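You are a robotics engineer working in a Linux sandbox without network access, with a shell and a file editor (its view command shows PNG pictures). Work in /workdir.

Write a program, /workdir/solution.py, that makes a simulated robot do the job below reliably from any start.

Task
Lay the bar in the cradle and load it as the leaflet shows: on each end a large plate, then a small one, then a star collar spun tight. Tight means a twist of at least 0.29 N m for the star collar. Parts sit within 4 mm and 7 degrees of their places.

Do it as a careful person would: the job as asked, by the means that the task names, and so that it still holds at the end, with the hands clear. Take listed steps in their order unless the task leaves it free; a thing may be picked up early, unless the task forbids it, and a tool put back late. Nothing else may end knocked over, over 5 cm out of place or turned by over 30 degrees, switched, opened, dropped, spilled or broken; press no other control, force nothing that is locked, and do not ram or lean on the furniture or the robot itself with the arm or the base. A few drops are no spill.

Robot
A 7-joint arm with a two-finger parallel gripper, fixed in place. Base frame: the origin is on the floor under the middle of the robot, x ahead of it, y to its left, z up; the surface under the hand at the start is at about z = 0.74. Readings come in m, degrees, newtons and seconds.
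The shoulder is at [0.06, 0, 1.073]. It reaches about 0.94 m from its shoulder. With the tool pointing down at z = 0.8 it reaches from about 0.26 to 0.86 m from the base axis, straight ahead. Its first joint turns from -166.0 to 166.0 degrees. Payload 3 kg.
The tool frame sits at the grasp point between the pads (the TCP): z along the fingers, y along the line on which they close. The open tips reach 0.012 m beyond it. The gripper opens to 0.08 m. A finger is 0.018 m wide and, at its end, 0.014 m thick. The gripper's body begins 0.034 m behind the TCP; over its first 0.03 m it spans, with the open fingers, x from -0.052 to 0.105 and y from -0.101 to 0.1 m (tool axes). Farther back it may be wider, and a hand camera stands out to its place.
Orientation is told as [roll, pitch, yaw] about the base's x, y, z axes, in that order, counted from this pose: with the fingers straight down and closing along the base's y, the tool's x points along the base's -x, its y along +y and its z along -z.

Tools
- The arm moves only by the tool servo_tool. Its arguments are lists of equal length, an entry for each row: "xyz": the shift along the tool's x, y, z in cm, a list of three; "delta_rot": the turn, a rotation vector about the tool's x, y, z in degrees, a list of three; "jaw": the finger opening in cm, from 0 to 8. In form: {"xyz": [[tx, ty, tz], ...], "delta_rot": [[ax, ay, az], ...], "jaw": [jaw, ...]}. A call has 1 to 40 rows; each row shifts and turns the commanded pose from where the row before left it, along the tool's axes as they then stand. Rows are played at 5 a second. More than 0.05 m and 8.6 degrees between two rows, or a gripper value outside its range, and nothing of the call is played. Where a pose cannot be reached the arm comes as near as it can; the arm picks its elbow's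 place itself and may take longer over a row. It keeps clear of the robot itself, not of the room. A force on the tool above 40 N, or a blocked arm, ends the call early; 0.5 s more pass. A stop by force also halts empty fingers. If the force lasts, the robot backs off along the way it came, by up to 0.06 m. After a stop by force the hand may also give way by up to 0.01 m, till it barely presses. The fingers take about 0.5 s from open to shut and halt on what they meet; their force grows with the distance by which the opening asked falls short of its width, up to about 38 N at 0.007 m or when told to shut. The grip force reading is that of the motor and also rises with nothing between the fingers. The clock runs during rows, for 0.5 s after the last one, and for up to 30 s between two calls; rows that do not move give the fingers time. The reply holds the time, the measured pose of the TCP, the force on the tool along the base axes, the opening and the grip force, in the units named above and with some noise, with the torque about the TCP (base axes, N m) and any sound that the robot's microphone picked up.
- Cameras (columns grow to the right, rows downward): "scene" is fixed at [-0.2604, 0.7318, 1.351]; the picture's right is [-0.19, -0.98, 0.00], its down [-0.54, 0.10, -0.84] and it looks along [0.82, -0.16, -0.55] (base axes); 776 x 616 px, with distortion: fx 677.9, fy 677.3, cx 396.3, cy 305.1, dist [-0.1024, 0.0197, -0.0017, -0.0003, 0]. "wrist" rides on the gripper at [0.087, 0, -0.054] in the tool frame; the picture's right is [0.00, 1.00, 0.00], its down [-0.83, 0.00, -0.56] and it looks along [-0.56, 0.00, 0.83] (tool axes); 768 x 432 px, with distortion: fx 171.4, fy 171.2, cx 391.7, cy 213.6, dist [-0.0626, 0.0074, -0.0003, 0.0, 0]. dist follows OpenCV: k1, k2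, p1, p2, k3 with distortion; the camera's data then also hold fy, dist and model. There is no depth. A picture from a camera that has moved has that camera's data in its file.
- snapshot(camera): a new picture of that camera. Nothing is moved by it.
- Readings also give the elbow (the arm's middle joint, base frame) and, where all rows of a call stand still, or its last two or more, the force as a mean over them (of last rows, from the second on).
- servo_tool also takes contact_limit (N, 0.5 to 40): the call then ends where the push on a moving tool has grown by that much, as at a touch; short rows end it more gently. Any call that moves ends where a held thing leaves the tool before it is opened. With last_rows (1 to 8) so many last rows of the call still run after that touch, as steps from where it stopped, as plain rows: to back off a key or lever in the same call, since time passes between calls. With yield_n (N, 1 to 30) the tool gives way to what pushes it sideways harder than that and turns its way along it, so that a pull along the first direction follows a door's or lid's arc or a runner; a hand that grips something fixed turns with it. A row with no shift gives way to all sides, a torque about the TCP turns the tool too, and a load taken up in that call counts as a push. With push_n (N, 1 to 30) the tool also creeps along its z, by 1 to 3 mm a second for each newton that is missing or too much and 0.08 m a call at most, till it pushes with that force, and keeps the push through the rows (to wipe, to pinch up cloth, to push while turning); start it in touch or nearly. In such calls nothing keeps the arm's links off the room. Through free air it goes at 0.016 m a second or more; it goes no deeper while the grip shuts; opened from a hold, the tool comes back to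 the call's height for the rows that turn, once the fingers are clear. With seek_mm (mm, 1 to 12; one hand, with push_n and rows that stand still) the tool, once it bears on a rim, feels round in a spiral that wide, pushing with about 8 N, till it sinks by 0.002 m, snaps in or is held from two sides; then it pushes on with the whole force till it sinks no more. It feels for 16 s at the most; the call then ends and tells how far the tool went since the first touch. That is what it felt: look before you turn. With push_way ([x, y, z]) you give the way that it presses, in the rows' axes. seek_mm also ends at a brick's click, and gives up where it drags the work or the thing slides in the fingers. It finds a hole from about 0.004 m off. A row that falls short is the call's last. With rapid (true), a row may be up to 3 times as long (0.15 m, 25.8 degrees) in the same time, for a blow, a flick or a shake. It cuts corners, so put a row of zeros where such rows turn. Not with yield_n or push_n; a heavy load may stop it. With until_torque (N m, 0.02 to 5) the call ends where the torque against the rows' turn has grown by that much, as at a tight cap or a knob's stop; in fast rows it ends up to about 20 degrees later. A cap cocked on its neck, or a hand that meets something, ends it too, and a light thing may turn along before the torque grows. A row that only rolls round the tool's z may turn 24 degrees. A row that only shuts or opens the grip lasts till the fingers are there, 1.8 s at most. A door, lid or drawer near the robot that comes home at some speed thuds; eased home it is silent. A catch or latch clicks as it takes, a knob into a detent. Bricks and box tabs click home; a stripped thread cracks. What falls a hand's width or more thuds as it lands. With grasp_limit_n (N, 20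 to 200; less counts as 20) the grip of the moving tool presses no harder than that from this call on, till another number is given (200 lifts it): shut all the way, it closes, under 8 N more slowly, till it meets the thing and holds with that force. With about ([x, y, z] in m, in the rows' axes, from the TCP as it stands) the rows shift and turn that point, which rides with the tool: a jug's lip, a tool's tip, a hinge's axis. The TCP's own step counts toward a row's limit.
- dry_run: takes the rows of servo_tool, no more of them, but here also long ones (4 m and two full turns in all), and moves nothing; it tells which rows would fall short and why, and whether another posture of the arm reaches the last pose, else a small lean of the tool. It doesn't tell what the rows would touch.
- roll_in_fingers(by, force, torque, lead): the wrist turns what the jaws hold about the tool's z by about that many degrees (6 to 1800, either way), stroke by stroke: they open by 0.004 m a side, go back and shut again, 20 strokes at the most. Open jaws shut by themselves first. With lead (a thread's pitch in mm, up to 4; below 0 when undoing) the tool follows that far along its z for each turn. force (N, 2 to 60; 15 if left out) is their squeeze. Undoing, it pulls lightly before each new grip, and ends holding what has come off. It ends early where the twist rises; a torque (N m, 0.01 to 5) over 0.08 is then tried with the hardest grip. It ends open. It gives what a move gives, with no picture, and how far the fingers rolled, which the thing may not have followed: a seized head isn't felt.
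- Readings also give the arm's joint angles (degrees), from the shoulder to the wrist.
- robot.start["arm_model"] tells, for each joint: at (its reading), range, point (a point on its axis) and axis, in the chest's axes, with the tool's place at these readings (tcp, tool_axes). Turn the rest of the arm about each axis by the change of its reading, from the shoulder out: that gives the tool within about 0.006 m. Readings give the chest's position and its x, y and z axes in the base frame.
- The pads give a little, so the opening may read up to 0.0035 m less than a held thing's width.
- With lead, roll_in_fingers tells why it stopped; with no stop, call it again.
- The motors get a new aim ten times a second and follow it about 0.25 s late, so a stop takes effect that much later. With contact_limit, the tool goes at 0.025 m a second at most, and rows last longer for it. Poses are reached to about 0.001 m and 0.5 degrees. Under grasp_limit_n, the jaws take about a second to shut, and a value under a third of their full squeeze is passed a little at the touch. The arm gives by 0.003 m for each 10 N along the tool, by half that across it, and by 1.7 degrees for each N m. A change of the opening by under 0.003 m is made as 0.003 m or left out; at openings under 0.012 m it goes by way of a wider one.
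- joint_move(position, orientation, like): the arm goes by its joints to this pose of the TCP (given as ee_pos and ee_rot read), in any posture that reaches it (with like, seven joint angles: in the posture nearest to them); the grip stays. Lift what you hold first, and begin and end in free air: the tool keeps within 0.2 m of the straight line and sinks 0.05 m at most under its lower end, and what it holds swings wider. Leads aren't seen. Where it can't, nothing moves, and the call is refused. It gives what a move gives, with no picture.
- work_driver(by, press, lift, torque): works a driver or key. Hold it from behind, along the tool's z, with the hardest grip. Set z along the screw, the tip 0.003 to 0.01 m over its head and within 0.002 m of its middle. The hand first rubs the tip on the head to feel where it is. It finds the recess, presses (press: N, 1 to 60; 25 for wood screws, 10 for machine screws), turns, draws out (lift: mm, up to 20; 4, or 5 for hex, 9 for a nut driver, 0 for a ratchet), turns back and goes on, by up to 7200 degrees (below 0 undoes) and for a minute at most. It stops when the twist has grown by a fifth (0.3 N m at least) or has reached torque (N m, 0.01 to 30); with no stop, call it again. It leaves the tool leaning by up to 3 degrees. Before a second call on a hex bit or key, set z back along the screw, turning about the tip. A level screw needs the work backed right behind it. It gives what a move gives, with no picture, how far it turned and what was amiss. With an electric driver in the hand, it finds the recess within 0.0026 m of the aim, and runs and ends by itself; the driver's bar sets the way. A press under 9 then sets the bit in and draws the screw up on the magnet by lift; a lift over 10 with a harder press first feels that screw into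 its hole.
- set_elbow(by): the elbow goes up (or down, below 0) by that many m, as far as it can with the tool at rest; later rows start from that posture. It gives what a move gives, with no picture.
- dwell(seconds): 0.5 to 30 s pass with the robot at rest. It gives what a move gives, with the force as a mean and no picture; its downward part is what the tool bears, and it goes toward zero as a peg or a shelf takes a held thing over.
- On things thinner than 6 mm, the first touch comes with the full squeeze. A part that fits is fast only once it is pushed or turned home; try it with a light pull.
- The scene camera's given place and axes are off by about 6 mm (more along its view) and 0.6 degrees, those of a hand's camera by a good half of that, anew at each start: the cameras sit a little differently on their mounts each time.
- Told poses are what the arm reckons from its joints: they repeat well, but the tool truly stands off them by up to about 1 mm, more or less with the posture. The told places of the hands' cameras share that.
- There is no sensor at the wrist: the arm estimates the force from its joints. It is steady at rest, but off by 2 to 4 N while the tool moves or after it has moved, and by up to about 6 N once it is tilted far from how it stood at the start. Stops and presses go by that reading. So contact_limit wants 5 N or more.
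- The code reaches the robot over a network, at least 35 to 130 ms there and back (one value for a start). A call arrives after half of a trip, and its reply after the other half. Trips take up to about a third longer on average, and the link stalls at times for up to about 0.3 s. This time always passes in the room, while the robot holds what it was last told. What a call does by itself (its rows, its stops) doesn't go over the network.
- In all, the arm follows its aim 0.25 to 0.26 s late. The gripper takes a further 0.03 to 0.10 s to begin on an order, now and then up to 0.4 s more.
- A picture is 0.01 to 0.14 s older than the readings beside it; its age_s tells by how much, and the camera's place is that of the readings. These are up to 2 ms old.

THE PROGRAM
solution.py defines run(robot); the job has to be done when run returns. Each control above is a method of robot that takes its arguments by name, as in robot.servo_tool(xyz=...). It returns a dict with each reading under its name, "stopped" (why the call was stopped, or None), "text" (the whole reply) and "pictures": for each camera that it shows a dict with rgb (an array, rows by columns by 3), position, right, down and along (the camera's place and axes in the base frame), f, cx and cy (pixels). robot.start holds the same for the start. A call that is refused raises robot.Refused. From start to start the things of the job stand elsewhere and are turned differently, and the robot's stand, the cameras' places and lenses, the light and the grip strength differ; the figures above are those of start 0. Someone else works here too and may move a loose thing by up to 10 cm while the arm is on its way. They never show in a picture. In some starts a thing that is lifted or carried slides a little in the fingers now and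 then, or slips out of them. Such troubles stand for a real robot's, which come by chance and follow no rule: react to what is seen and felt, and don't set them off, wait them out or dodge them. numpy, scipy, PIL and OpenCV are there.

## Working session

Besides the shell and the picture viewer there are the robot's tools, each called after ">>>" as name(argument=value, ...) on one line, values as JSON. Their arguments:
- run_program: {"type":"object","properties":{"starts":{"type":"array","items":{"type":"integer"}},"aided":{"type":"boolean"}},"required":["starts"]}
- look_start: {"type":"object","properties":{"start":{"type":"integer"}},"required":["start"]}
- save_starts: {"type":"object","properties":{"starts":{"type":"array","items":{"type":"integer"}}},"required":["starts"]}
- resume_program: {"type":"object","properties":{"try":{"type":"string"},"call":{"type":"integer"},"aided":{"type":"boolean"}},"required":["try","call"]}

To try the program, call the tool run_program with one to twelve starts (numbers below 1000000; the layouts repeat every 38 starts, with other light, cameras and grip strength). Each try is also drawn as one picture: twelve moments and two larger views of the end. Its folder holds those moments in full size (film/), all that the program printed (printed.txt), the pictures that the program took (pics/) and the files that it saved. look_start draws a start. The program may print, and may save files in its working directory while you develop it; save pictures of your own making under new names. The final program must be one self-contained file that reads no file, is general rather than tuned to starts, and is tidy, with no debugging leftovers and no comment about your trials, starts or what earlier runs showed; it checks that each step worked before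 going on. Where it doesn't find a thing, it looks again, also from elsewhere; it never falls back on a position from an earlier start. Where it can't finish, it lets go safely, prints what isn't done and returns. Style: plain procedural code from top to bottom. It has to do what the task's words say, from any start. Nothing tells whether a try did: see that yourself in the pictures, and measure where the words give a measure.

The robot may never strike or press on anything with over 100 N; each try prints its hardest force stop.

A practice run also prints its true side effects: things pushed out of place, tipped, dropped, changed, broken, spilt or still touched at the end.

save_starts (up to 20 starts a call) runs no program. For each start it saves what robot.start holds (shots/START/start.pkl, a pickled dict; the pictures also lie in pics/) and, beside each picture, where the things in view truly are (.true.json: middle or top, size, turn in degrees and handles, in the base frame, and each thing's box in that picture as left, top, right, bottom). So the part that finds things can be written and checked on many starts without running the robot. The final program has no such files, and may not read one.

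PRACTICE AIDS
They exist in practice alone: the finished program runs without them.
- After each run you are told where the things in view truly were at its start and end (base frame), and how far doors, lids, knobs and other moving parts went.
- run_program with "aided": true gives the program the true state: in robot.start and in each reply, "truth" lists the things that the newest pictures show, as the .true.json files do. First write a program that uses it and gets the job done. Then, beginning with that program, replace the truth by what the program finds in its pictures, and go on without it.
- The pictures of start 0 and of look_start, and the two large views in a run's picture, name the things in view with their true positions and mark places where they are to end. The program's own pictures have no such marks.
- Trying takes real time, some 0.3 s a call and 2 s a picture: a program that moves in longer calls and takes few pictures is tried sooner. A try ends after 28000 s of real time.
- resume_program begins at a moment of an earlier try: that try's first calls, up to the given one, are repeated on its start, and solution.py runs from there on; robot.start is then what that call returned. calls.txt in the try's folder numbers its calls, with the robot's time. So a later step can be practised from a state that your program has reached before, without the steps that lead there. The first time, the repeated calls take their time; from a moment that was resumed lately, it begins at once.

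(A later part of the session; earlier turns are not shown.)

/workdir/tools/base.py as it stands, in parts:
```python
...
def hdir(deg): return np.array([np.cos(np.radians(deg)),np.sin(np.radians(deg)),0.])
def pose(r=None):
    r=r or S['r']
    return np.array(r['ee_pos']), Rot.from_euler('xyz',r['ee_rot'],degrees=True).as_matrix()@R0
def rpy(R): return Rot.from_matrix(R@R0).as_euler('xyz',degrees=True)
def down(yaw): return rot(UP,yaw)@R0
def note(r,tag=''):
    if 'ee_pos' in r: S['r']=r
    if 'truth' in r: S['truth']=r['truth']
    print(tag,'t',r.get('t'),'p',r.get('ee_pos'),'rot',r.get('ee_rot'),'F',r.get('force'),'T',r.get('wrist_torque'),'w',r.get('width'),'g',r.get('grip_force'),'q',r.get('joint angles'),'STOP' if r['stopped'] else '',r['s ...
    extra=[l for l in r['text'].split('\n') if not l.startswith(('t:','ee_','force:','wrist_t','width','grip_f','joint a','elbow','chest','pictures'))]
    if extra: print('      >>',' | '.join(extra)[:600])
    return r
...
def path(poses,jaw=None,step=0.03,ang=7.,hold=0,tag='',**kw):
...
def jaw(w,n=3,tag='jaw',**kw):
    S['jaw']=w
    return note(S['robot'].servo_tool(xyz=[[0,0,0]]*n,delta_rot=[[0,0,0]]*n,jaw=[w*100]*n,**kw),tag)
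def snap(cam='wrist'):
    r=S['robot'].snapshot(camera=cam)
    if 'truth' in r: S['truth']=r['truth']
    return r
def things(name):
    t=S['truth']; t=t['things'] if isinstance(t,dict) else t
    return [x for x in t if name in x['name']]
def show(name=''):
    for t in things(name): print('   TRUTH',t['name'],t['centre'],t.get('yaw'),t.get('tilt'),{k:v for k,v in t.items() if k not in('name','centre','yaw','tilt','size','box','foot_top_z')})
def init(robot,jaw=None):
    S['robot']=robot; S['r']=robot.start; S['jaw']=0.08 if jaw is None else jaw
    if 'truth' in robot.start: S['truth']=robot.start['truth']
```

```bash
cd /workdir/runs/004_start1; ls . pics film; cat calls.txt; head -c 6500 printed.txt
```

```text
.:
calls.txt
film
film.png
pics
printed.txt
solution.py

film:
00_0s.png
01_0s.png
02_5s.png
03_5s.png
04_11s.png
05_11s.png
06_16s.png
07_16s.png
08_23s.png
09_23s.png
10_26s.png
11_26s.png

pics:
000_scene.json
000_scene.png
000_wrist.json
000_wrist.png
003_wrist.json
003_wrist.png
1 2.0 s servo_tool
2 3.5 s servo_tool
3 3.6 s snapshot
4 5.0 s servo_tool
5 6.8 s servo_tool
6 7.8 s servo_tool
7 11.0 s servo_tool
8 16.5 s servo_tool
9 17.3 s servo_tool
10 18.1 s servo_tool
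11 21.2 s servo_tool
12 22.6 s servo_tool
13 24.8 s servo_tool
14 25.6 s servo_tool
15 26.4 s servo_tool
[{'name': 'dumbbell cradle', 'centre': [0.487, 0.545, 0.788], 'size': [0.13, 0.16, 0.097], 'yaw': 132.0, 'tilt': 0, 'foot_top_z': [0.74, 0.837]}, {'name': 'dumbbell bar', 'centre': [0.38, 0.43, 0.762], 'size': [0.044, 0.044, 0.216], 'yaw': -134.0, 'tilt': 90, 'foot_top_z': [0.737, 0.787]}, {'name': 'large weight plate', 'centre': [0.234, 0.628, 0.794], 'size': [0.092, 0.092, 0.013], 'yaw': 57.0, 'tilt': 90, 'foot_top_z': [0.746, 0.842]}, {'name': 'small weight plate', 'centre': [0.192, 0.659, 0.784], 'size': [0.073, 0.073, 0.012], 'yaw': -123.0, 'tilt': 90, 'foot_top_z': [0.747, 0.822]}, {'name': 'large weight plate', 'centre': [0.632, 0.293, 0.794], 'size': [0.092, 0.092, 0.013], 'yaw': -146.0, 'tilt': 90, 'foot_top_z': [0.746, 0.842]}, {'name': 'small weight plate', 'centre': [0.659, 0.249, 0.784], 'size': [0.073, 0.073, 0.012], 'yaw': 34.0, 'tilt': 90, 'foot_top_z': [0.747, 0.822]}, {'name': 'star collar', 'centre': [0.148, 0.687, 0.772], 'size': [0.048, 0.051, 0.018], 'yaw': 140.0, 'tilt': 90, 'foot_top_z': [0.748, 0.796]}, {'name': 'star collar', 'centre': [0.689, 0.206, 0.772], 'size': [0.048, 0.051, 0.018], 'yaw': -63.0, 'tilt': 90, 'foot_top_z': [0.748, 0.796]}]
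overbar t 2.0 p [0.3802, 0.4299, 0.8993] rot [-0.2, 0.1, 46.2] F [-0.7, -1.3, -1.0] T [0.0, -0.23, 0.0] w 0.0801 g 0.2 q [51.8, 12.9, 1.5, 130.0, -0.8, 37.3, 7.7]  
      >> joints allow a turn about the tool's z of: [120.0, -250.0]
dict_keys(['stopped', 'text', 't', 'ee_pos', 'ee_rot', 'force', 'wrist_torque', 'width', 'grip_force', 'joint angles', 'elbow', "joints allow a turn about the tool's z of", 'chest position', 'chest axes', 'truth', 'pictures'])
t: 2.0
ee_pos: [0.3802, 0.4299, 0.8993]
ee_rot: [-0.2, 0.1, 46.2]
force: [-0.7, -1.3, -1.0]
wrist_torque: [0.0, -0.23, 0.0]
width: 0.0801
grip_force: 0.2
joint angles: [51.8, 12.9, 1.5, 130.0, -0.8, 37.3, 7.7]
elbow: [0.1518, 0.12, 1.363]
joints allow a turn about the tool's z of: [120.0, -250.0]
chest position: [-0.0002, 0.0001, 1.0728]
chest axes: [[1.0, 0.0, 0.0], [0.0, 1.0, 0.0], [0.0, 0.0, 1.0]]
[]
overbar t 3.5 p [0.3792, 0.4295, 0.8006] rot [0.2, -0.2, 45.7] F [-0.1, -0.4, -0.7] T [0.25, -0.11, 0.08] w 0.0801 g 0.2 q [53.1, 25.7, 0.3, 129.7, 0.1, 24.4, 7.6]  
      >> joints allow a turn about the tool's z of: [150.0, -260.0]
dict_keys(['stopped', 'text', 'taken', 'truth', 'pictures']) taken
 t 5.0 p [0.3806, 0.4304, 0.8997] rot [-0.2, -0.1, 46.3] F [0.6, -0.6, -0.5] T [0.03, -0.03, -0.04] w 0.0801 g 0.0 q [52.6, 12.9, 0.8, 130.0, -0.6, 37.1, 7.5]  
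      >> joints allow a turn about the tool's z of: [120.0, -250.0]
 t 6.8 p [0.4877, 0.5451, 0.9193] rot [0.1, 0.5, 42.0] F [-0.8, 0.6, -1.3] T [0.05, -0.24, 0.21] w 0.0801 g 0.0 q [51.4, 34.6, 0.5, 91.4, -0.2, 54.4, 9.9]  
      >> joints allow a turn about the tool's z of: [130.0, -240.0]
 t 7.8 p [0.4868, 0.5452, 0.8701] rot [0.2, -0.4, 41.7] F [-0.3, 0.2, -0.2] T [0.01, -0.25, -0.05] w 0.0801 g 0.1 q [51.4, 38.4, 0.6, 93.2, -0.4, 48.1, 10.4]  
      >> joints allow a turn about the tool's z of: [130.0, -240.0]
 t 11.0 p [0.4871, 0.5452, 0.87] rot [0.1, 0.1, 132.1] F [0.0, -0.3, -0.7] T [-0.03, 0.04, 0.01] w 0.0801 g 0.1 q [38.1, 40.0, 16.4, 92.3, -13.9, 49.8, -72.2]  
      >> joints allow a turn about the tool's z of: [220.0, -150.0]
 t 16.5 p [0.4873, 0.545, 0.8705] rot [0.0, 0.2, -64.8] F [-1.0, 0.7, -1.2] T [0.12, -0.16, 0.13] w 0.0801 g 0.1 q [-0.5, 83.8, 84.9, 87.4, -83.5, 85.1, -208.9]  
      >> out of reach, approached as far as the arm can: row 24 (row 24: joint 7 at its end (1 is at the shoulder); short by 0.0 m and 3.0 degrees) | joints allow a turn about the tool's z of: [330.0, 0.0]
 t 17.3 p [0.488, 0.5441, 0.8704] rot [-0.1, 0.1, -64.8] F [0.1, -1.6, -0.4] T [0.42, 0.07, -0.13] w 0.0801 g 0.0 q [-0.8, 91.6, 91.9, 87.3, -91.5, 91.8, -208.7]  
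      >> out of reach, approached as far as the arm can: row 1 (row 1: joint 7 at its end (1 is at the shoulder); short by 0.007 m and 6.0 degrees) | joints allow a turn about the tool's z of: [320.0, 0.0]
 t 18.1 p [0.4879, 0.5441, 0.8708] rot [-0.1, 0.0, -64.9] F [0.3, -1.4, -0.3] T [0.4, 0.06, -0.15] w 0.0801 g 0.1 q [-0.8, 91.5, 91.9, 87.3, -91.5, 91.8, -208.6]  
      >> out of reach, approached as far as the arm can: row 1 (row 1: joint 7 at its end (1 is at the shoulder); short by 0.022 m and 7.0 degrees) | joints allow a turn about the tool's z of: [320.0, 0.0]
 t 21.2 p [0.1478, 0.6848, 0.8578] rot [-0.1, -0.2, -64.9] F [0.3, -1.7, -0.9] T [0.38, -0.16, -0.02] w 0.0801 g 0.1 q [30.4, 83.5, 83.2, 87.6, -83.1, 83.7, -177.9]  
      >> joints allow a turn about the tool's z of: [300.0, -30.0]
 t 22.6 p [0.1476, 0.6872, 0.95] rot [-0.1, -0.1, -64.7] F [-0.3, -1.6, -0.1] T [0.22, -0.04, 0.09] w 0.0801 g 0.0 q [30.7, 77.8, 89.2, 85.6, -77.7, 90.3, -179.1]  
      >> joints allow a turn about the tool's z of: [320.0, -30.0]
 t 24.8 p [0.2888, 0.5604, 0.9504] rot [0.0, -0.1, -40.9] F [-0.2, -1.0, -0.9] T [0.34, -0.01, -0.07] w 0.0801 g 0.0 q [3.1, 92.6, 101.9, 107.4, -89.0, 102.2, -208.9]  
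      >> out of reach, approached as far as the arm can: row 7 (row 7: joint 7 at its end (1 is at the shoulder); short by 0.013 m and 2.0 degrees) | joints allow a turn about the tool's z of: [330.0, 0.0]
 t 25.6 p [0.2951, 0.5529, 0.9491] rot [0.0, -0.1, -41.4] F [0.9, -0.7, -0.4] T [0.04, 0.07, -0.03] w 0.0801 g 0.1 q [2.5, 96.7, 104.2, 108.4, -92.1, 105.6, -208.8]  
      >> out of reach, approached as far as the arm can: row 1 (row 1: joint 2, 7 at its end (1 is at the shoulder); short by 0.019 m and 1.0 degrees) | joints allow a turn about the tool's z of: [320.0, 0.0]
 t 26.4 p [0.3018, 0.545, 0.9498] rot [0.0, -0.2, -41.9] F [1.0, -0.9, -0.7] T [0.02, 0.06, -0.08] w 0.0801 g 0.1 q [1.5, 98.6, 105.4, 109.4, -93.3, 107.4, -208.9]  
      >> out of reach, approached as far as the arm can: row 1 (row 1: joint 2, 7 at its end (1 is at the shoulder); short by 0.019 m and 1.0 degrees) | joints allow a turn about the tool's z of: [320.0, 0.0]
```

```bash
cd /workdir; cat >> tools/base.py <<'E'
def azim(p): return np.degrees(np.arctan2(p[1],p[0]-0.06))
def near_yaw(y,p,period=180,mid=45):
    c=azim(p)+mid
    return c+(y-c+period/2)%period-period/2
def cur_yaw():
    p,R=pose(); return near_yaw(rpy(R)[2],p,360)
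def goy(p,y,**kw):
    p0,R=pose(); y0=cur_yaw(); n=int(abs(y-y0)//60)+1
    p=np.asarray(p,float)
    return path([(p0+(p-p0)*(i+1)/n,down(y0+(y-y0)*(i+1)/n)) for i in range(n)],**kw)
E
cat > exp.py <<'E'
def run(robot):
    init(robot)
    cr=things('cradle')[0]; bar=things('bar')[0]; cols=things('collar'); Ls=things('large')
    c=np.array(cr['centre']); b=np.array(bar['centre'])
    goy([b[0],b[1],0.9],46); snap()
    goy([b[0],b[1],0.79],46); snap()
    goy([b[0],b[1],0.79],136); snap()
    goy([b[0],b[1],0.9],46)
    goy([c[0],c[1],0.92],42); snap()
    goy([c[0],c[1],0.86],42); snap()
    goy([c[0],c[1],0.86],132); snap()
    goy([c[0],c[1],0.82]+hdir(132)*0.0,132); snap()
    goy([c[0],c[1],0.95],132)
    for k in cols:
        p=np.array(k['centre']); a=k['yaw']-8
        y=near_yaw(a-90,p)
        goy([p[0],p[1],0.95],y); snap()
        goy([p[0],p[1],0.83],y); snap()
        goy([p[0],p[1],0.9],y)
        y=near_yaw(a+180,p,360)
        goy([p[0],p[1],0.9],y)
        goy([p[0],p[1],0.83],y); snap()
        goy([p[0],p[1],0.95],y)
E
cat tools/base.py exp.py > solution.py
```

```text
(no output)
```

>>> run_program(starts=[1], aided=true)

```text
start 1: the program ran to its end; ended at 48 s after 34 calls; force stops 1, the hardest at 40 N; side effects: none; picture: runs/005_start1/film.png
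truly, at the start (base frame, m): dumbbell cradle middle [0.487, 0.545, 0.788], turned 132.0 degrees; dumbbell bar middle [0.38, 0.43, 0.762], turned -134.0 degrees; large weight plate middle [0.234, 0.628, 0.794], turned 57.0 degrees; small weight plate middle [0.192, 0.659, 0.784], turned -123.0 degrees; large weight plate middle [0.632, 0.293, 0.794], turned -146.0 degrees; small weight plate middle [0.659, 0.249, 0.784], turned 34.0 degrees; star collar middle [0.148, 0.687, 0.772], turned 140.0 degrees; star collar middle [0.689, 0.206, 0.772], turned -63.0 degrees
truly, at the end (base frame, m): dumbbell cradle middle [0.487, 0.545, 0.788], turned 132.0 degrees; dumbbell bar middle [0.381, 0.429, 0.762], turned -134.0 degrees; large weight plate middle [0.234, 0.628, 0.794], turned 57.0 degrees; small weight plate middle [0.192, 0.659, 0.784], turned -123.0 degrees; large weight plate middle [0.632, 0.293, 0.794], turned -146.0 degrees; small weight plate middle [0.659, 0.249, 0.785], turned 34.0 degrees; star collar middle [0.148, 0.687, 0.772], turned 140.0 degrees; star collar middle [0.689, 0.206, 0.772], turned -63.0 degrees; plate stand middle [0.66, 0.249, 0.751], turned -56.0 degrees
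's z of: [100.0, -280.0] | stops so far: 1, the hardest at 40 N
 t 29.7 p [0.1481, 0.6871, 0.9009] rot [0.0, 0.3, -48.3] F [1.0, -0.7, -0.6] T [0.22, 0.08, 0.06] w 0.0801 g 0.0 q [105.1, 39.3, -27.2, 91.9, 21.2, 53.8, 118.8]  
      >> joints allow a turn about the tool's z of: [10.0, -360.0] | stops so far: 1, the hardest at 40 N
 t 30.9 p [0.1488, 0.6872, 0.8296] rot [0.1, 0.1, -48.1] F [0.4, -0.9, -0.2] T [0.28, -0.03, -0.16] w 0.0801 g 0.1 q [106.0, 47.0, -28.0, 91.3, 27.3, 48.4, 115.4]  
      >> joints allow a turn about the tool's z of: [10.0, -360.0] | stops so far: 1, the hardest at 40 N
 t 32.6 p [0.1473, 0.6868, 0.9495] rot [0.0, 0.0, -47.7] F [-0.7, -0.2, -0.8] T [0.2, -0.07, -0.02] w 0.0801 g 0.1 q [108.0, 36.3, -31.2, 90.3, 20.9, 59.4, 118.6]  
      >> joints allow a turn about the tool's z of: [10.0, -350.0] | stops so far: 1, the hardest at 40 N
 t 38.4 p [0.6893, 0.206, 0.9523] rot [-0.2, 0.0, 19.2] F [0.0, -0.3, -0.5] T [0.22, -0.11, -0.03] w 0.0801 g 0.1 q [49.9, 32.2, -37.1, 98.6, 22.3, 56.8, -14.5]  
      >> joints allow a turn about the tool's z of: [150.0, -210.0] | stops so far: 1, the hardest at 40 N
 t 40.1 p [0.6898, 0.2073, 0.8323] rot [0.5, -0.1, 19.1] F [0.2, 0.1, 5.4] T [0.36, 0.08, -0.01] w 0.0801 g 0.0 q [45.6, 43.0, -30.9, 99.5, 30.0, 45.8, -18.9]  
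      >> joints allow a turn about the tool's z of: [150.0, -240.0] | stops so far: 1, the hardest at 40 N
 t 41.4 p [0.6877, 0.2054, 0.8974] rot [-0.6, 0.0, 18.8] F [1.2, -1.0, -1.3] T [0.47, 0.03, -0.07] w 0.0801 g 0.0 q [48.2, 36.3, -34.2, 100.5, 24.6, 51.0, -15.4]  
      >> joints allow a turn about the tool's z of: [150.0, -240.0] | stops so far: 1, the hardest at 40 N
 t 44.8 p [0.6895, 0.2066, 0.9004] rot [0.0, -0.2, 109.1] F [-0.5, -0.7, -0.8] T [0.05, -0.22, 0.01] w 0.0801 g 0.0 q [34.8, 32.5, -18.8, 100.5, 13.4, 49.2, -99.2]  
      >> joints allow a turn about the tool's z of: [240.0, -150.0] | stops so far: 1, the hardest at 40 N
 t 46.0 p [0.6889, 0.2052, 0.8291] rot [0.1, -0.2, 108.8] F [0.0, -0.1, -0.2] T [0.23, -0.23, -0.11] w 0.0801 g 0.1 q [32.7, 39.3, -16.1, 100.6, 15.3, 42.3, -100.2]  
      >> joints allow a turn about the tool's z of: [240.0, -150.0] | stops so far: 1, the hardest at 40 N
 t 47.6 p [0.688, 0.2066, 0.9508] rot [0.1, 0.3, 108.9] F [0.3, -0.8, -1.7] T [0.2, -0.07, -0.13] w 0.0801 g 0.1 q [35.5, 28.0, -19.7, 99.5, 10.8, 54.5, -97.3]  
      >> joints allow a turn about the tool's z of: [240.0, -120.0] | stops so far: 1, the hardest at 40 N
```

```bash
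cd /workdir; grep -A1 STOP runs/005_start1/printed.txt | cut -c1-400; ls runs/005_start1/pics/*.png; cat > tools/mont.py <<'E'
import sys,cv2,numpy as np
# usage: mont.py out cols scale crop(x0,y0,x1,y1|-) files...
out,cols,sc,crop=sys.argv[1],int(sys.argv[2]),float(sys.argv[3]),sys.argv[4]
ims=[]
for f in sys.argv[5:]:
    im=cv2.imread(f)
    if crop!='-':
        x0,y0,x1,y1=map(int,crop.split(',')); im=im[y0:y1,x0:x1]
    im=cv2.resize(im,None,fx=sc,fy=sc,interpolation=cv2.INTER_CUBIC if sc>1 else cv2.INTER_AREA)
    cv2.putText(im,f.split('/')[-1][:-4],(5,18),0,0.55,(0,0,255),2)
    ims.append(im)
h=max(i.shape[0] for i in ims); w=max(i.shape[1] for i in ims)
ims=[cv2.copyMakeBorder(i,0,h-i.shape[0],0,w-i.shape[1],cv2.BORDER_CONSTANT) for i in ims]
while len(ims)%cols: ims.append(ims[0]*0)
cv2.imwrite(out,np.vstack([np.hstack(ims[r:r+cols]) for r in range(0,len(ims),cols)]))
E
python3 tools/mont.py out/a.png 2 1.6 130,0,650,340 $(ls runs/005_start1/pics/*wrist.png | sed -n '3,8p')
```

```text
 t 3.7 p [0.38, 0.4288, 0.7951] rot [0.1, 0.6, 45.8] F [-1.0, -0.3, -0.9] T [0.16, -0.11, -0.07] w 0.0799 g 0.0 q [52.9, 26.6, 0.3, 129.0, 0.1, 25.0, 7.3] STOP stopped in row 4: the force on the tool passed its limit at 40 N (the readings are from after the stop); the commanded pose is now the measured one
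      >> joints allow a turn about the tool's z of: [150.0, -260.0] | stops so far: 1, the hardest at 40 N | stopped in row 4: the force on the tool passed its limit at 40 N (the readings are from after the stop); the commanded pose is now the measured one
runs/005_start1/pics/000_scene.png
runs/005_start1/pics/000_wrist.png
runs/005_start1/pics/002_wrist.png
runs/005_start1/pics/004_wrist.png
runs/005_start1/pics/007_wrist.png
runs/005_start1/pics/011_wrist.png
runs/005_start1/pics/013_wrist.png
runs/005_start1/pics/015_wrist.png
runs/005_start1/pics/018_wrist.png
runs/005_start1/pics/022_wrist.png
runs/005_start1/pics/024_wrist.png
runs/005_start1/pics/029_wrist.png
runs/005_start1/pics/033_wrist.png
runs/005_start1/pics/035_wrist.png
runs/005_start1/pics/040_wrist.png
```

View /workdir/out/a.png

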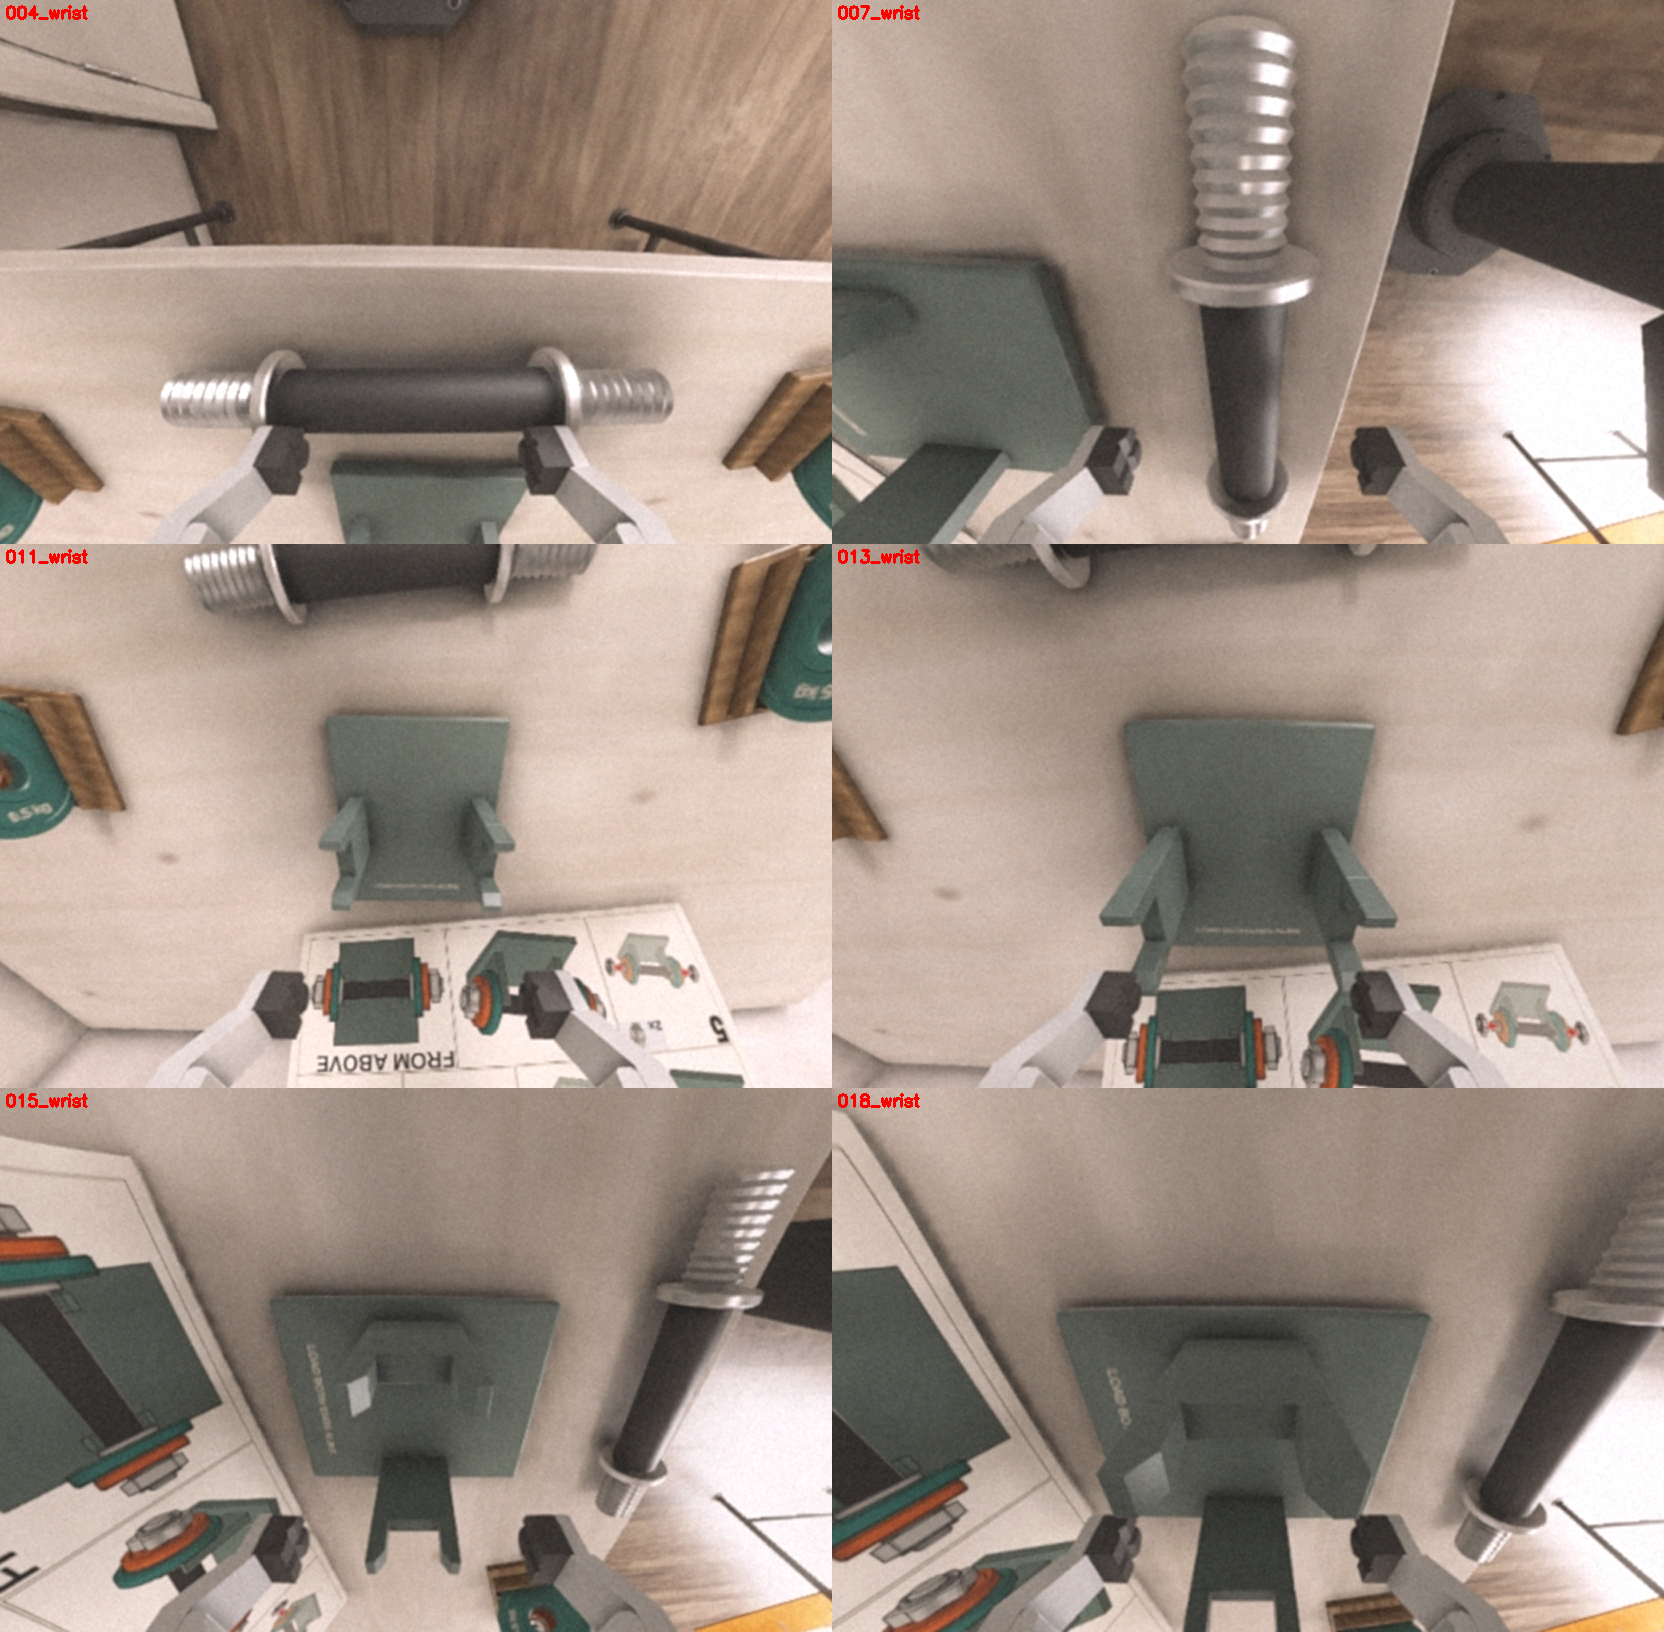

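```bash
cd /workdir; python3 tools/mont.py out/a.png 2 2.4 220,40,560,330 runs/005_start1/pics/0{22,24,29,40}_wrist.png
```

```text
(no output)
```

View /workdir/out/a.png

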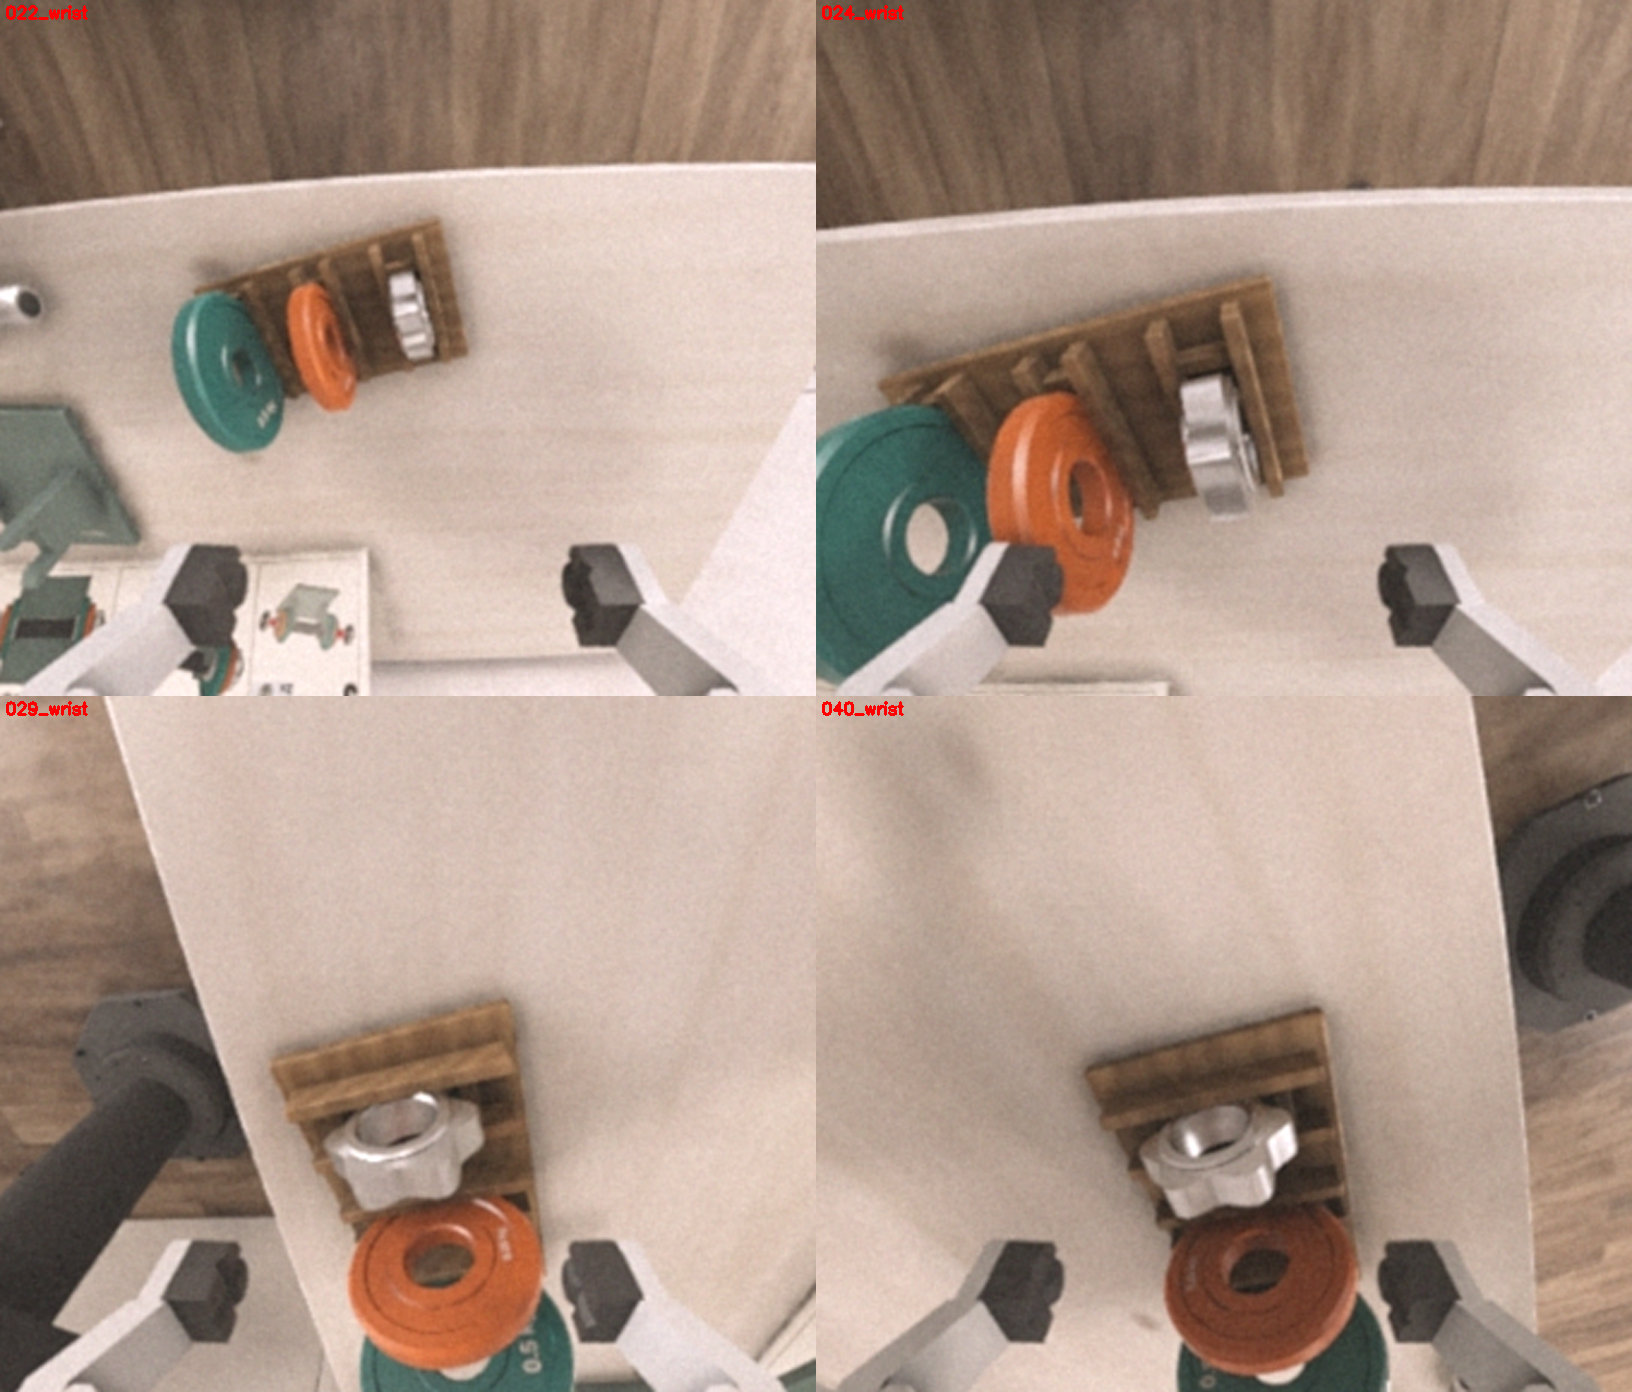

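```bash
cd /workdir; cat > tools/cam.py <<'E'
import numpy as np, cv2, json
np.set_printoptions(precision=4, suppress=True, linewidth=200)
def load(f):
    c=json.load(open(f[:-4]+'.json')); c={k:(np.array(v) if isinstance(v,list) else v) for k,v in c.items()}
    c['rgb']=cv2.imread(f)[:,:,::-1].copy(); return c
def axes(c): return np.array([c['right'],c['down'],c['along']])
def proj(c,P):
    q=(np.asarray(P,float)-c['position'])@axes(c).T
    x=q[...,0]/q[...,2]; y=q[...,1]/q[...,2]; k1,k2,p1,p2,k3=c['dist']
    r2=x*x+y*y; g=1+r2*(k1+r2*(k2+r2*k3))
    return np.stack([c['f']*(x*g+2*p1*x*y+p2*(r2+2*x*x))+c['cx'],c['fy']*(y*g+p1*(r2+2*y*y)+2*p2*x*y)+c['cy']],-1)
def ortho(c,o,u,v,w,h,s=0.0002):
    X,Y=np.meshgrid(np.arange(-w,w,s),np.arange(h,-h,-s))
    uv=proj(c,o+X[...,None]*u+Y[...,None]*v).astype(np.float32)
    im=cv2.remap(c['rgb'][:,:,::-1],uv[...,0],uv[...,1],cv2.INTER_CUBIC)
    for k in range(-int(w*100),int(w*100)+1):
        x=int(round((k/100+w)/s)); cv2.line(im,(x,0),(x,12),(0,0,255),1); cv2.putText(im,str(k),(x-5,26),0,0.4,(0,0,255),1)
        for j in range(-int(h*100),int(h*100)+1): cv2.circle(im,(x,int(round((h-j/100)/s))),1,(0,0,255) if k and j else (255,0,0),-1)
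    return im
def hdir(deg): return np.array([np.cos(np.radians(deg)),np.sin(np.radians(deg)),0.])
UP=np.array([0,0,1.])
E
python3 - <<'E'
import sys; sys.path.insert(0,'tools')
from cam import *
P='runs/005_start1/pics/'
c=load(P+'004_wrist.png'); b=np.array([.3805,.4295,.762]); u=hdir(136)
v=np.cross(u,c['position']-b); v/=np.linalg.norm(v)
a=ortho(c,b,u,v,.125,.03)
c=load(P+'007_wrist.png'); a2=ortho(c,b,u,hdir(46),.125,.03)
c=load(P+'013_wrist.png'); o=np.array([.487,.545,.837]); a3=ortho(c,o,hdir(132),hdir(42),.125,.04)
c=load(P+'011_wrist.png'); o=np.array([.487,.545,.75]); a4=ortho(c,o,hdir(132),hdir(42),.125,.09)
cv2.imwrite('out/a.png',np.vstack([a,a2,a3,a4]))
E
```

```text
(no output)
```

View /workdir/out/a.png

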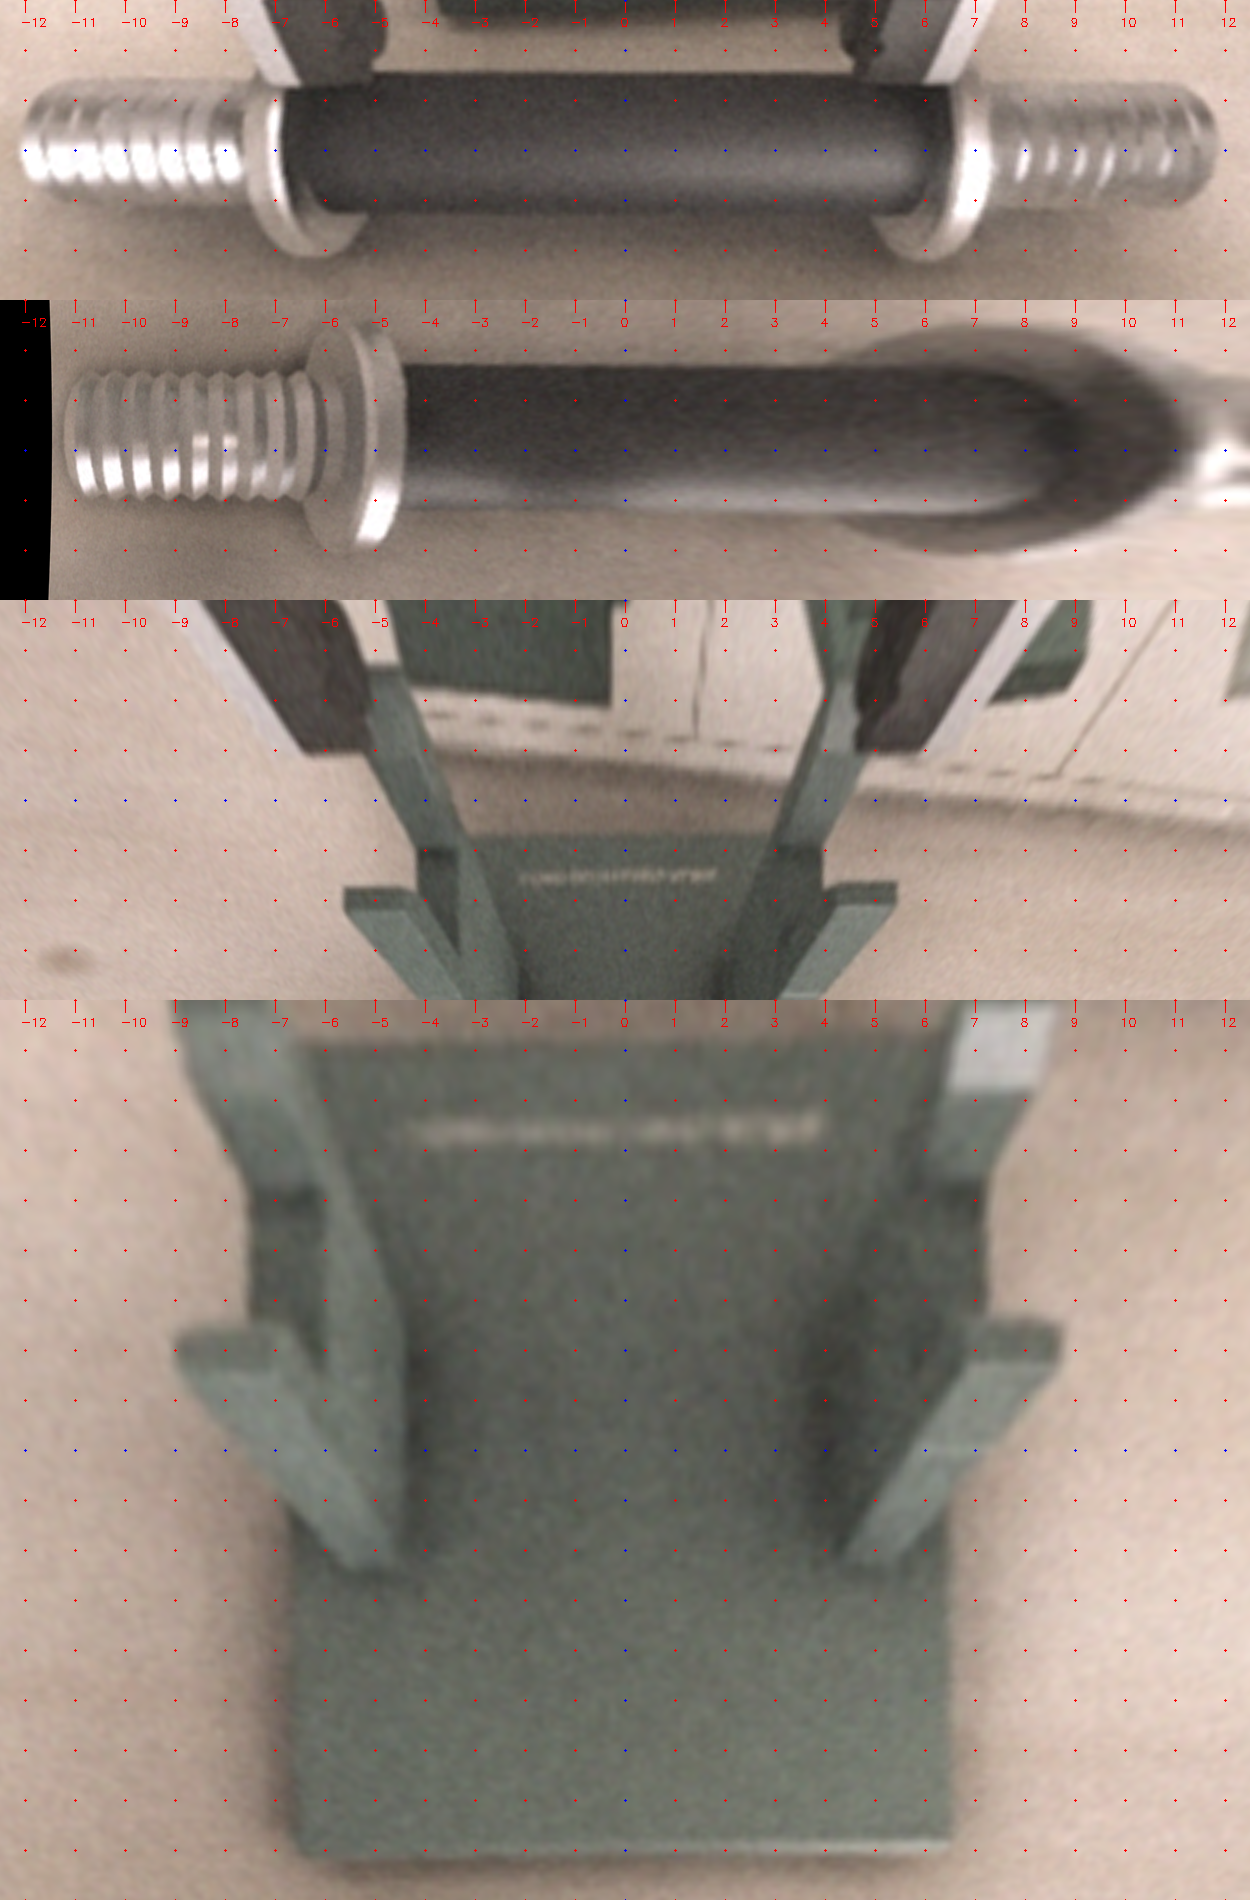

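```bash
cd /workdir; cat > exp.py <<'E'
def run(robot):
    init(robot)
    cr=things('cradle')[0]; bar=things('bar')[0]; Ls=things('large'); Ss=things('small')
    c=np.array(cr['centre']); b=np.array(bar['centre'])
    goy([b[0],b[1],0.85],136); goy([b[0],b[1],0.763],136,hold=2)
    jaw(0.0,5)
    goy([b[0],b[1],0.88],136,hold=3,tag='lifted'); snap(); show('bar')
    goy([c[0],c[1],0.88],132,hold=3); snap(); show('bar')
    goy([c[0],c[1],0.85],132,hold=3)
    goy([c[0],c[1],0.80],132,contact_limit=8,step=0.005,tag='down'); snap(); show('bar')
    note(robot.dwell(seconds=1))
    jaw(0.05,4); snap(); show('bar'); show('cradle')
    goy([c[0],c[1],0.95],132); snap(); snap('scene'); show('bar'); show('cradle')
E
cat tools/base.py exp.py > solution.py
```

```text
(no output)
```

>>> run_program(starts=[1], aided=true)

```text
start 1: the program ran to its end; ended at 21 s after 16 calls; force stops 0; side effects: none; picture: runs/006_start1/film.png
truly, at the start (base frame, m): dumbbell cradle middle [0.487, 0.545, 0.788], turned 132.0 degrees; dumbbell bar middle [0.38, 0.43, 0.762], turned -134.0 degrees; large weight plate middle [0.234, 0.628, 0.794], turned 57.0 degrees; small weight plate middle [0.192, 0.659, 0.784], turned -123.0 degrees; large weight plate middle [0.632, 0.293, 0.794], turned -146.0 degrees; small weight plate middle [0.659, 0.249, 0.784], turned 34.0 degrees; star collar middle [0.148, 0.687, 0.772], turned 140.0 degrees; star collar middle [0.689, 0.206, 0.772], turned -63.0 degrees
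truly, at the end (base frame, m): dumbbell cradle middle [0.487, 0.545, 0.788], turned 132.0 degrees; dumbbell bar middle [0.487, 0.545, 0.825], turned -138.0 degrees; large weight plate middle [0.234, 0.628, 0.794], turned 57.0 degrees; small weight plate middle [0.192, 0.659, 0.784], turned -123.0 degrees; large weight plate middle [0.632, 0.293, 0.794], turned -146.0 degrees; small weight plate middle [0.659, 0.249, 0.784], turned 34.0 degrees; star collar middle [0.148, 0.687, 0.772], turned 140.0 degrees; star collar middle [0.689, 0.206, 0.772], turned -63.0 degrees; leaflet middle [0.581, 0.75, 0.873], turned -42.0 degrees; plate stand middle [0.192, 0.658, 0.751], turned -33.0 degrees; plate stand middle [0.66, 0.249, 0.751], turned -56.0 degrees
s allow a turn about the tool's z of: [240.0, -170.0]
lifted t 10.3 p [0.3799, 0.4292, 0.8794] rot [-0.1, -0.2, 136.0] F [0.5, 0.7, -8.9] T [-0.03, -0.05, 0.01] w 0.0275 g 34.0 q [50.5, 15.1, 2.7, 130.6, -1.0, 34.2, -82.0]  
      >> mean force: [0.24, 0.34, -8.45] | joints allow a turn about the tool's z of: [240.0, -160.0]
   TRUTH dumbbell bar [0.38, 0.429, 0.878] -136.0 90 {}
 t 12.8 p [0.4868, 0.5455, 0.8798] rot [0.0, 0.2, 132.0] F [0.1, -0.3, -10.5] T [0.26, -0.16, -0.02] w 0.0275 g 34.3 q [51.8, 37.7, 0.2, 92.6, -0.5, 49.7, -79.7]  
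      >> mean force: [0.35, -0.04, -9.99] | joints allow a turn about the tool's z of: [220.0, -150.0]
   TRUTH dumbbell bar [0.487, 0.545, 0.878] -137.0 90 {}
 t 14.3 p [0.4873, 0.5444, 0.8511] rot [0.1, -0.1, 132.0] F [0.2, -1.3, -9.5] T [0.22, 0.03, -0.06] w 0.0275 g 34.5 q [51.3, 40.4, 0.7, 92.6, -0.5, 47.1, -79.8]  
      >> mean force: [0.41, -1.07, -10.04] | joints allow a turn about the tool's z of: [220.0, -150.0]
down t 16.3 p [0.4875, 0.5456, 0.8267] rot [0.2, -0.1, 131.9] F [1.9, -0.1, -8.9] T [0.29, 0.09, 0.06] w 0.0275 g 34.0 q [51.1, 43.0, 0.9, 92.1, -0.8, 45.1, -79.5] STOP stopped in row 7: the force on the tool changed by as much as was asked; the commanded pose now lies on the row's line, as far along as the tool got
      >> joints allow a turn about the tool's z of: [220.0, -150.0] | stopped in row 7: the force on the tool changed by as much as was asked; the commanded pose now lies on the row's line, as far along as the tool got
   TRUTH dumbbell bar [0.487, 0.545, 0.825] -138.0 90 {}
 t 18.0 p [0.4875, 0.5456, 0.8268] rot [0.1, 0.0, 131.9] F [1.5, 0.5, -9.4] T [0.22, 0.09, 0.08] w 0.0275 g 34.0 q [51.1, 43.0, 0.9, 92.1, -0.8, 45.0, -79.5]  
      >> mean force: [1.58, 0.57, -9.36]
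jaw t 19.6 p [0.4871, 0.5454, 0.8266] rot [-0.1, -0.1, 131.9] F [0.4, -0.6, -1.2] T [0.34, 0.07, -0.04] w 0.0495 g 0.1 q [51.1, 42.9, 1.0, 92.4, -0.8, 44.6, -79.5]  
      >> mean force: [0.55, -0.55, -2.08] | joints allow a turn about the tool's z of: [220.0, -150.0]
   TRUTH dumbbell bar [0.487, 0.545, 0.825] -138.0 90 {}
   TRUTH dumbbell cradle [0.487, 0.545, 0.788] 132.0 0 {}
 t 21.2 p [0.4869, 0.5446, 0.9502] rot [-0.1, -0.1, 131.9] F [-0.3, -1.5, -0.9] T [0.28, -0.14, 0.01] w 0.0495 g 0.1 q [50.0, 31.9, 2.3, 91.2, -1.4, 56.8, -79.2]  
      >> joints allow a turn about the tool's z of: [220.0, -140.0]
   TRUTH dumbbell bar [0.487, 0.545, 0.825] -138.0 90 {}
   TRUTH dumbbell cradle [0.487, 0.545, 0.788] 132.0 0 {}
```

```bash
cd /workdir; cat > exp.py <<'E'
def run(robot):
    init(robot,0.05)
    snap('scene')
    c=np.array([0.487,0.545,0.825])
    Ls=things('large'); Ss=things('small')
    for L,a,e in zip(Ls,(147,-56),(132,-48)):
        p=np.array(L['centre']); y=near_yaw(a-90,p); u=hdir(e); ye=y+e-a
        goy(p*[1,1,0]+[0,0,0.95],y,jaw=0.036); goy(p+[0,0,0.037],y,hold=2)
        jaw(0,5); goy(p*[1,1,0]+[0,0,0.95],y,hold=3,tag='lift'); snap(); show('large')
        q=c+u*0.122
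        goy(q+[0,0,0.12],ye); goy(q+[0,0,0.038],ye,hold=3); snap(); show('large')
        goy(c+u*0.065+[0,0,0.038],ye,step=0.004,contact_limit=8,tag='insert'); snap(); show('large'); show('bar');show('cradle')
        note(robot.dwell(seconds=1))
        jaw(0.024,4); goy(pose()[0]+[0,0,0.09],ye); snap(); show('large'); show('bar');show('cradle')
E
cat tools/base.py exp.py > solution.py
```

```text
(no output)
```

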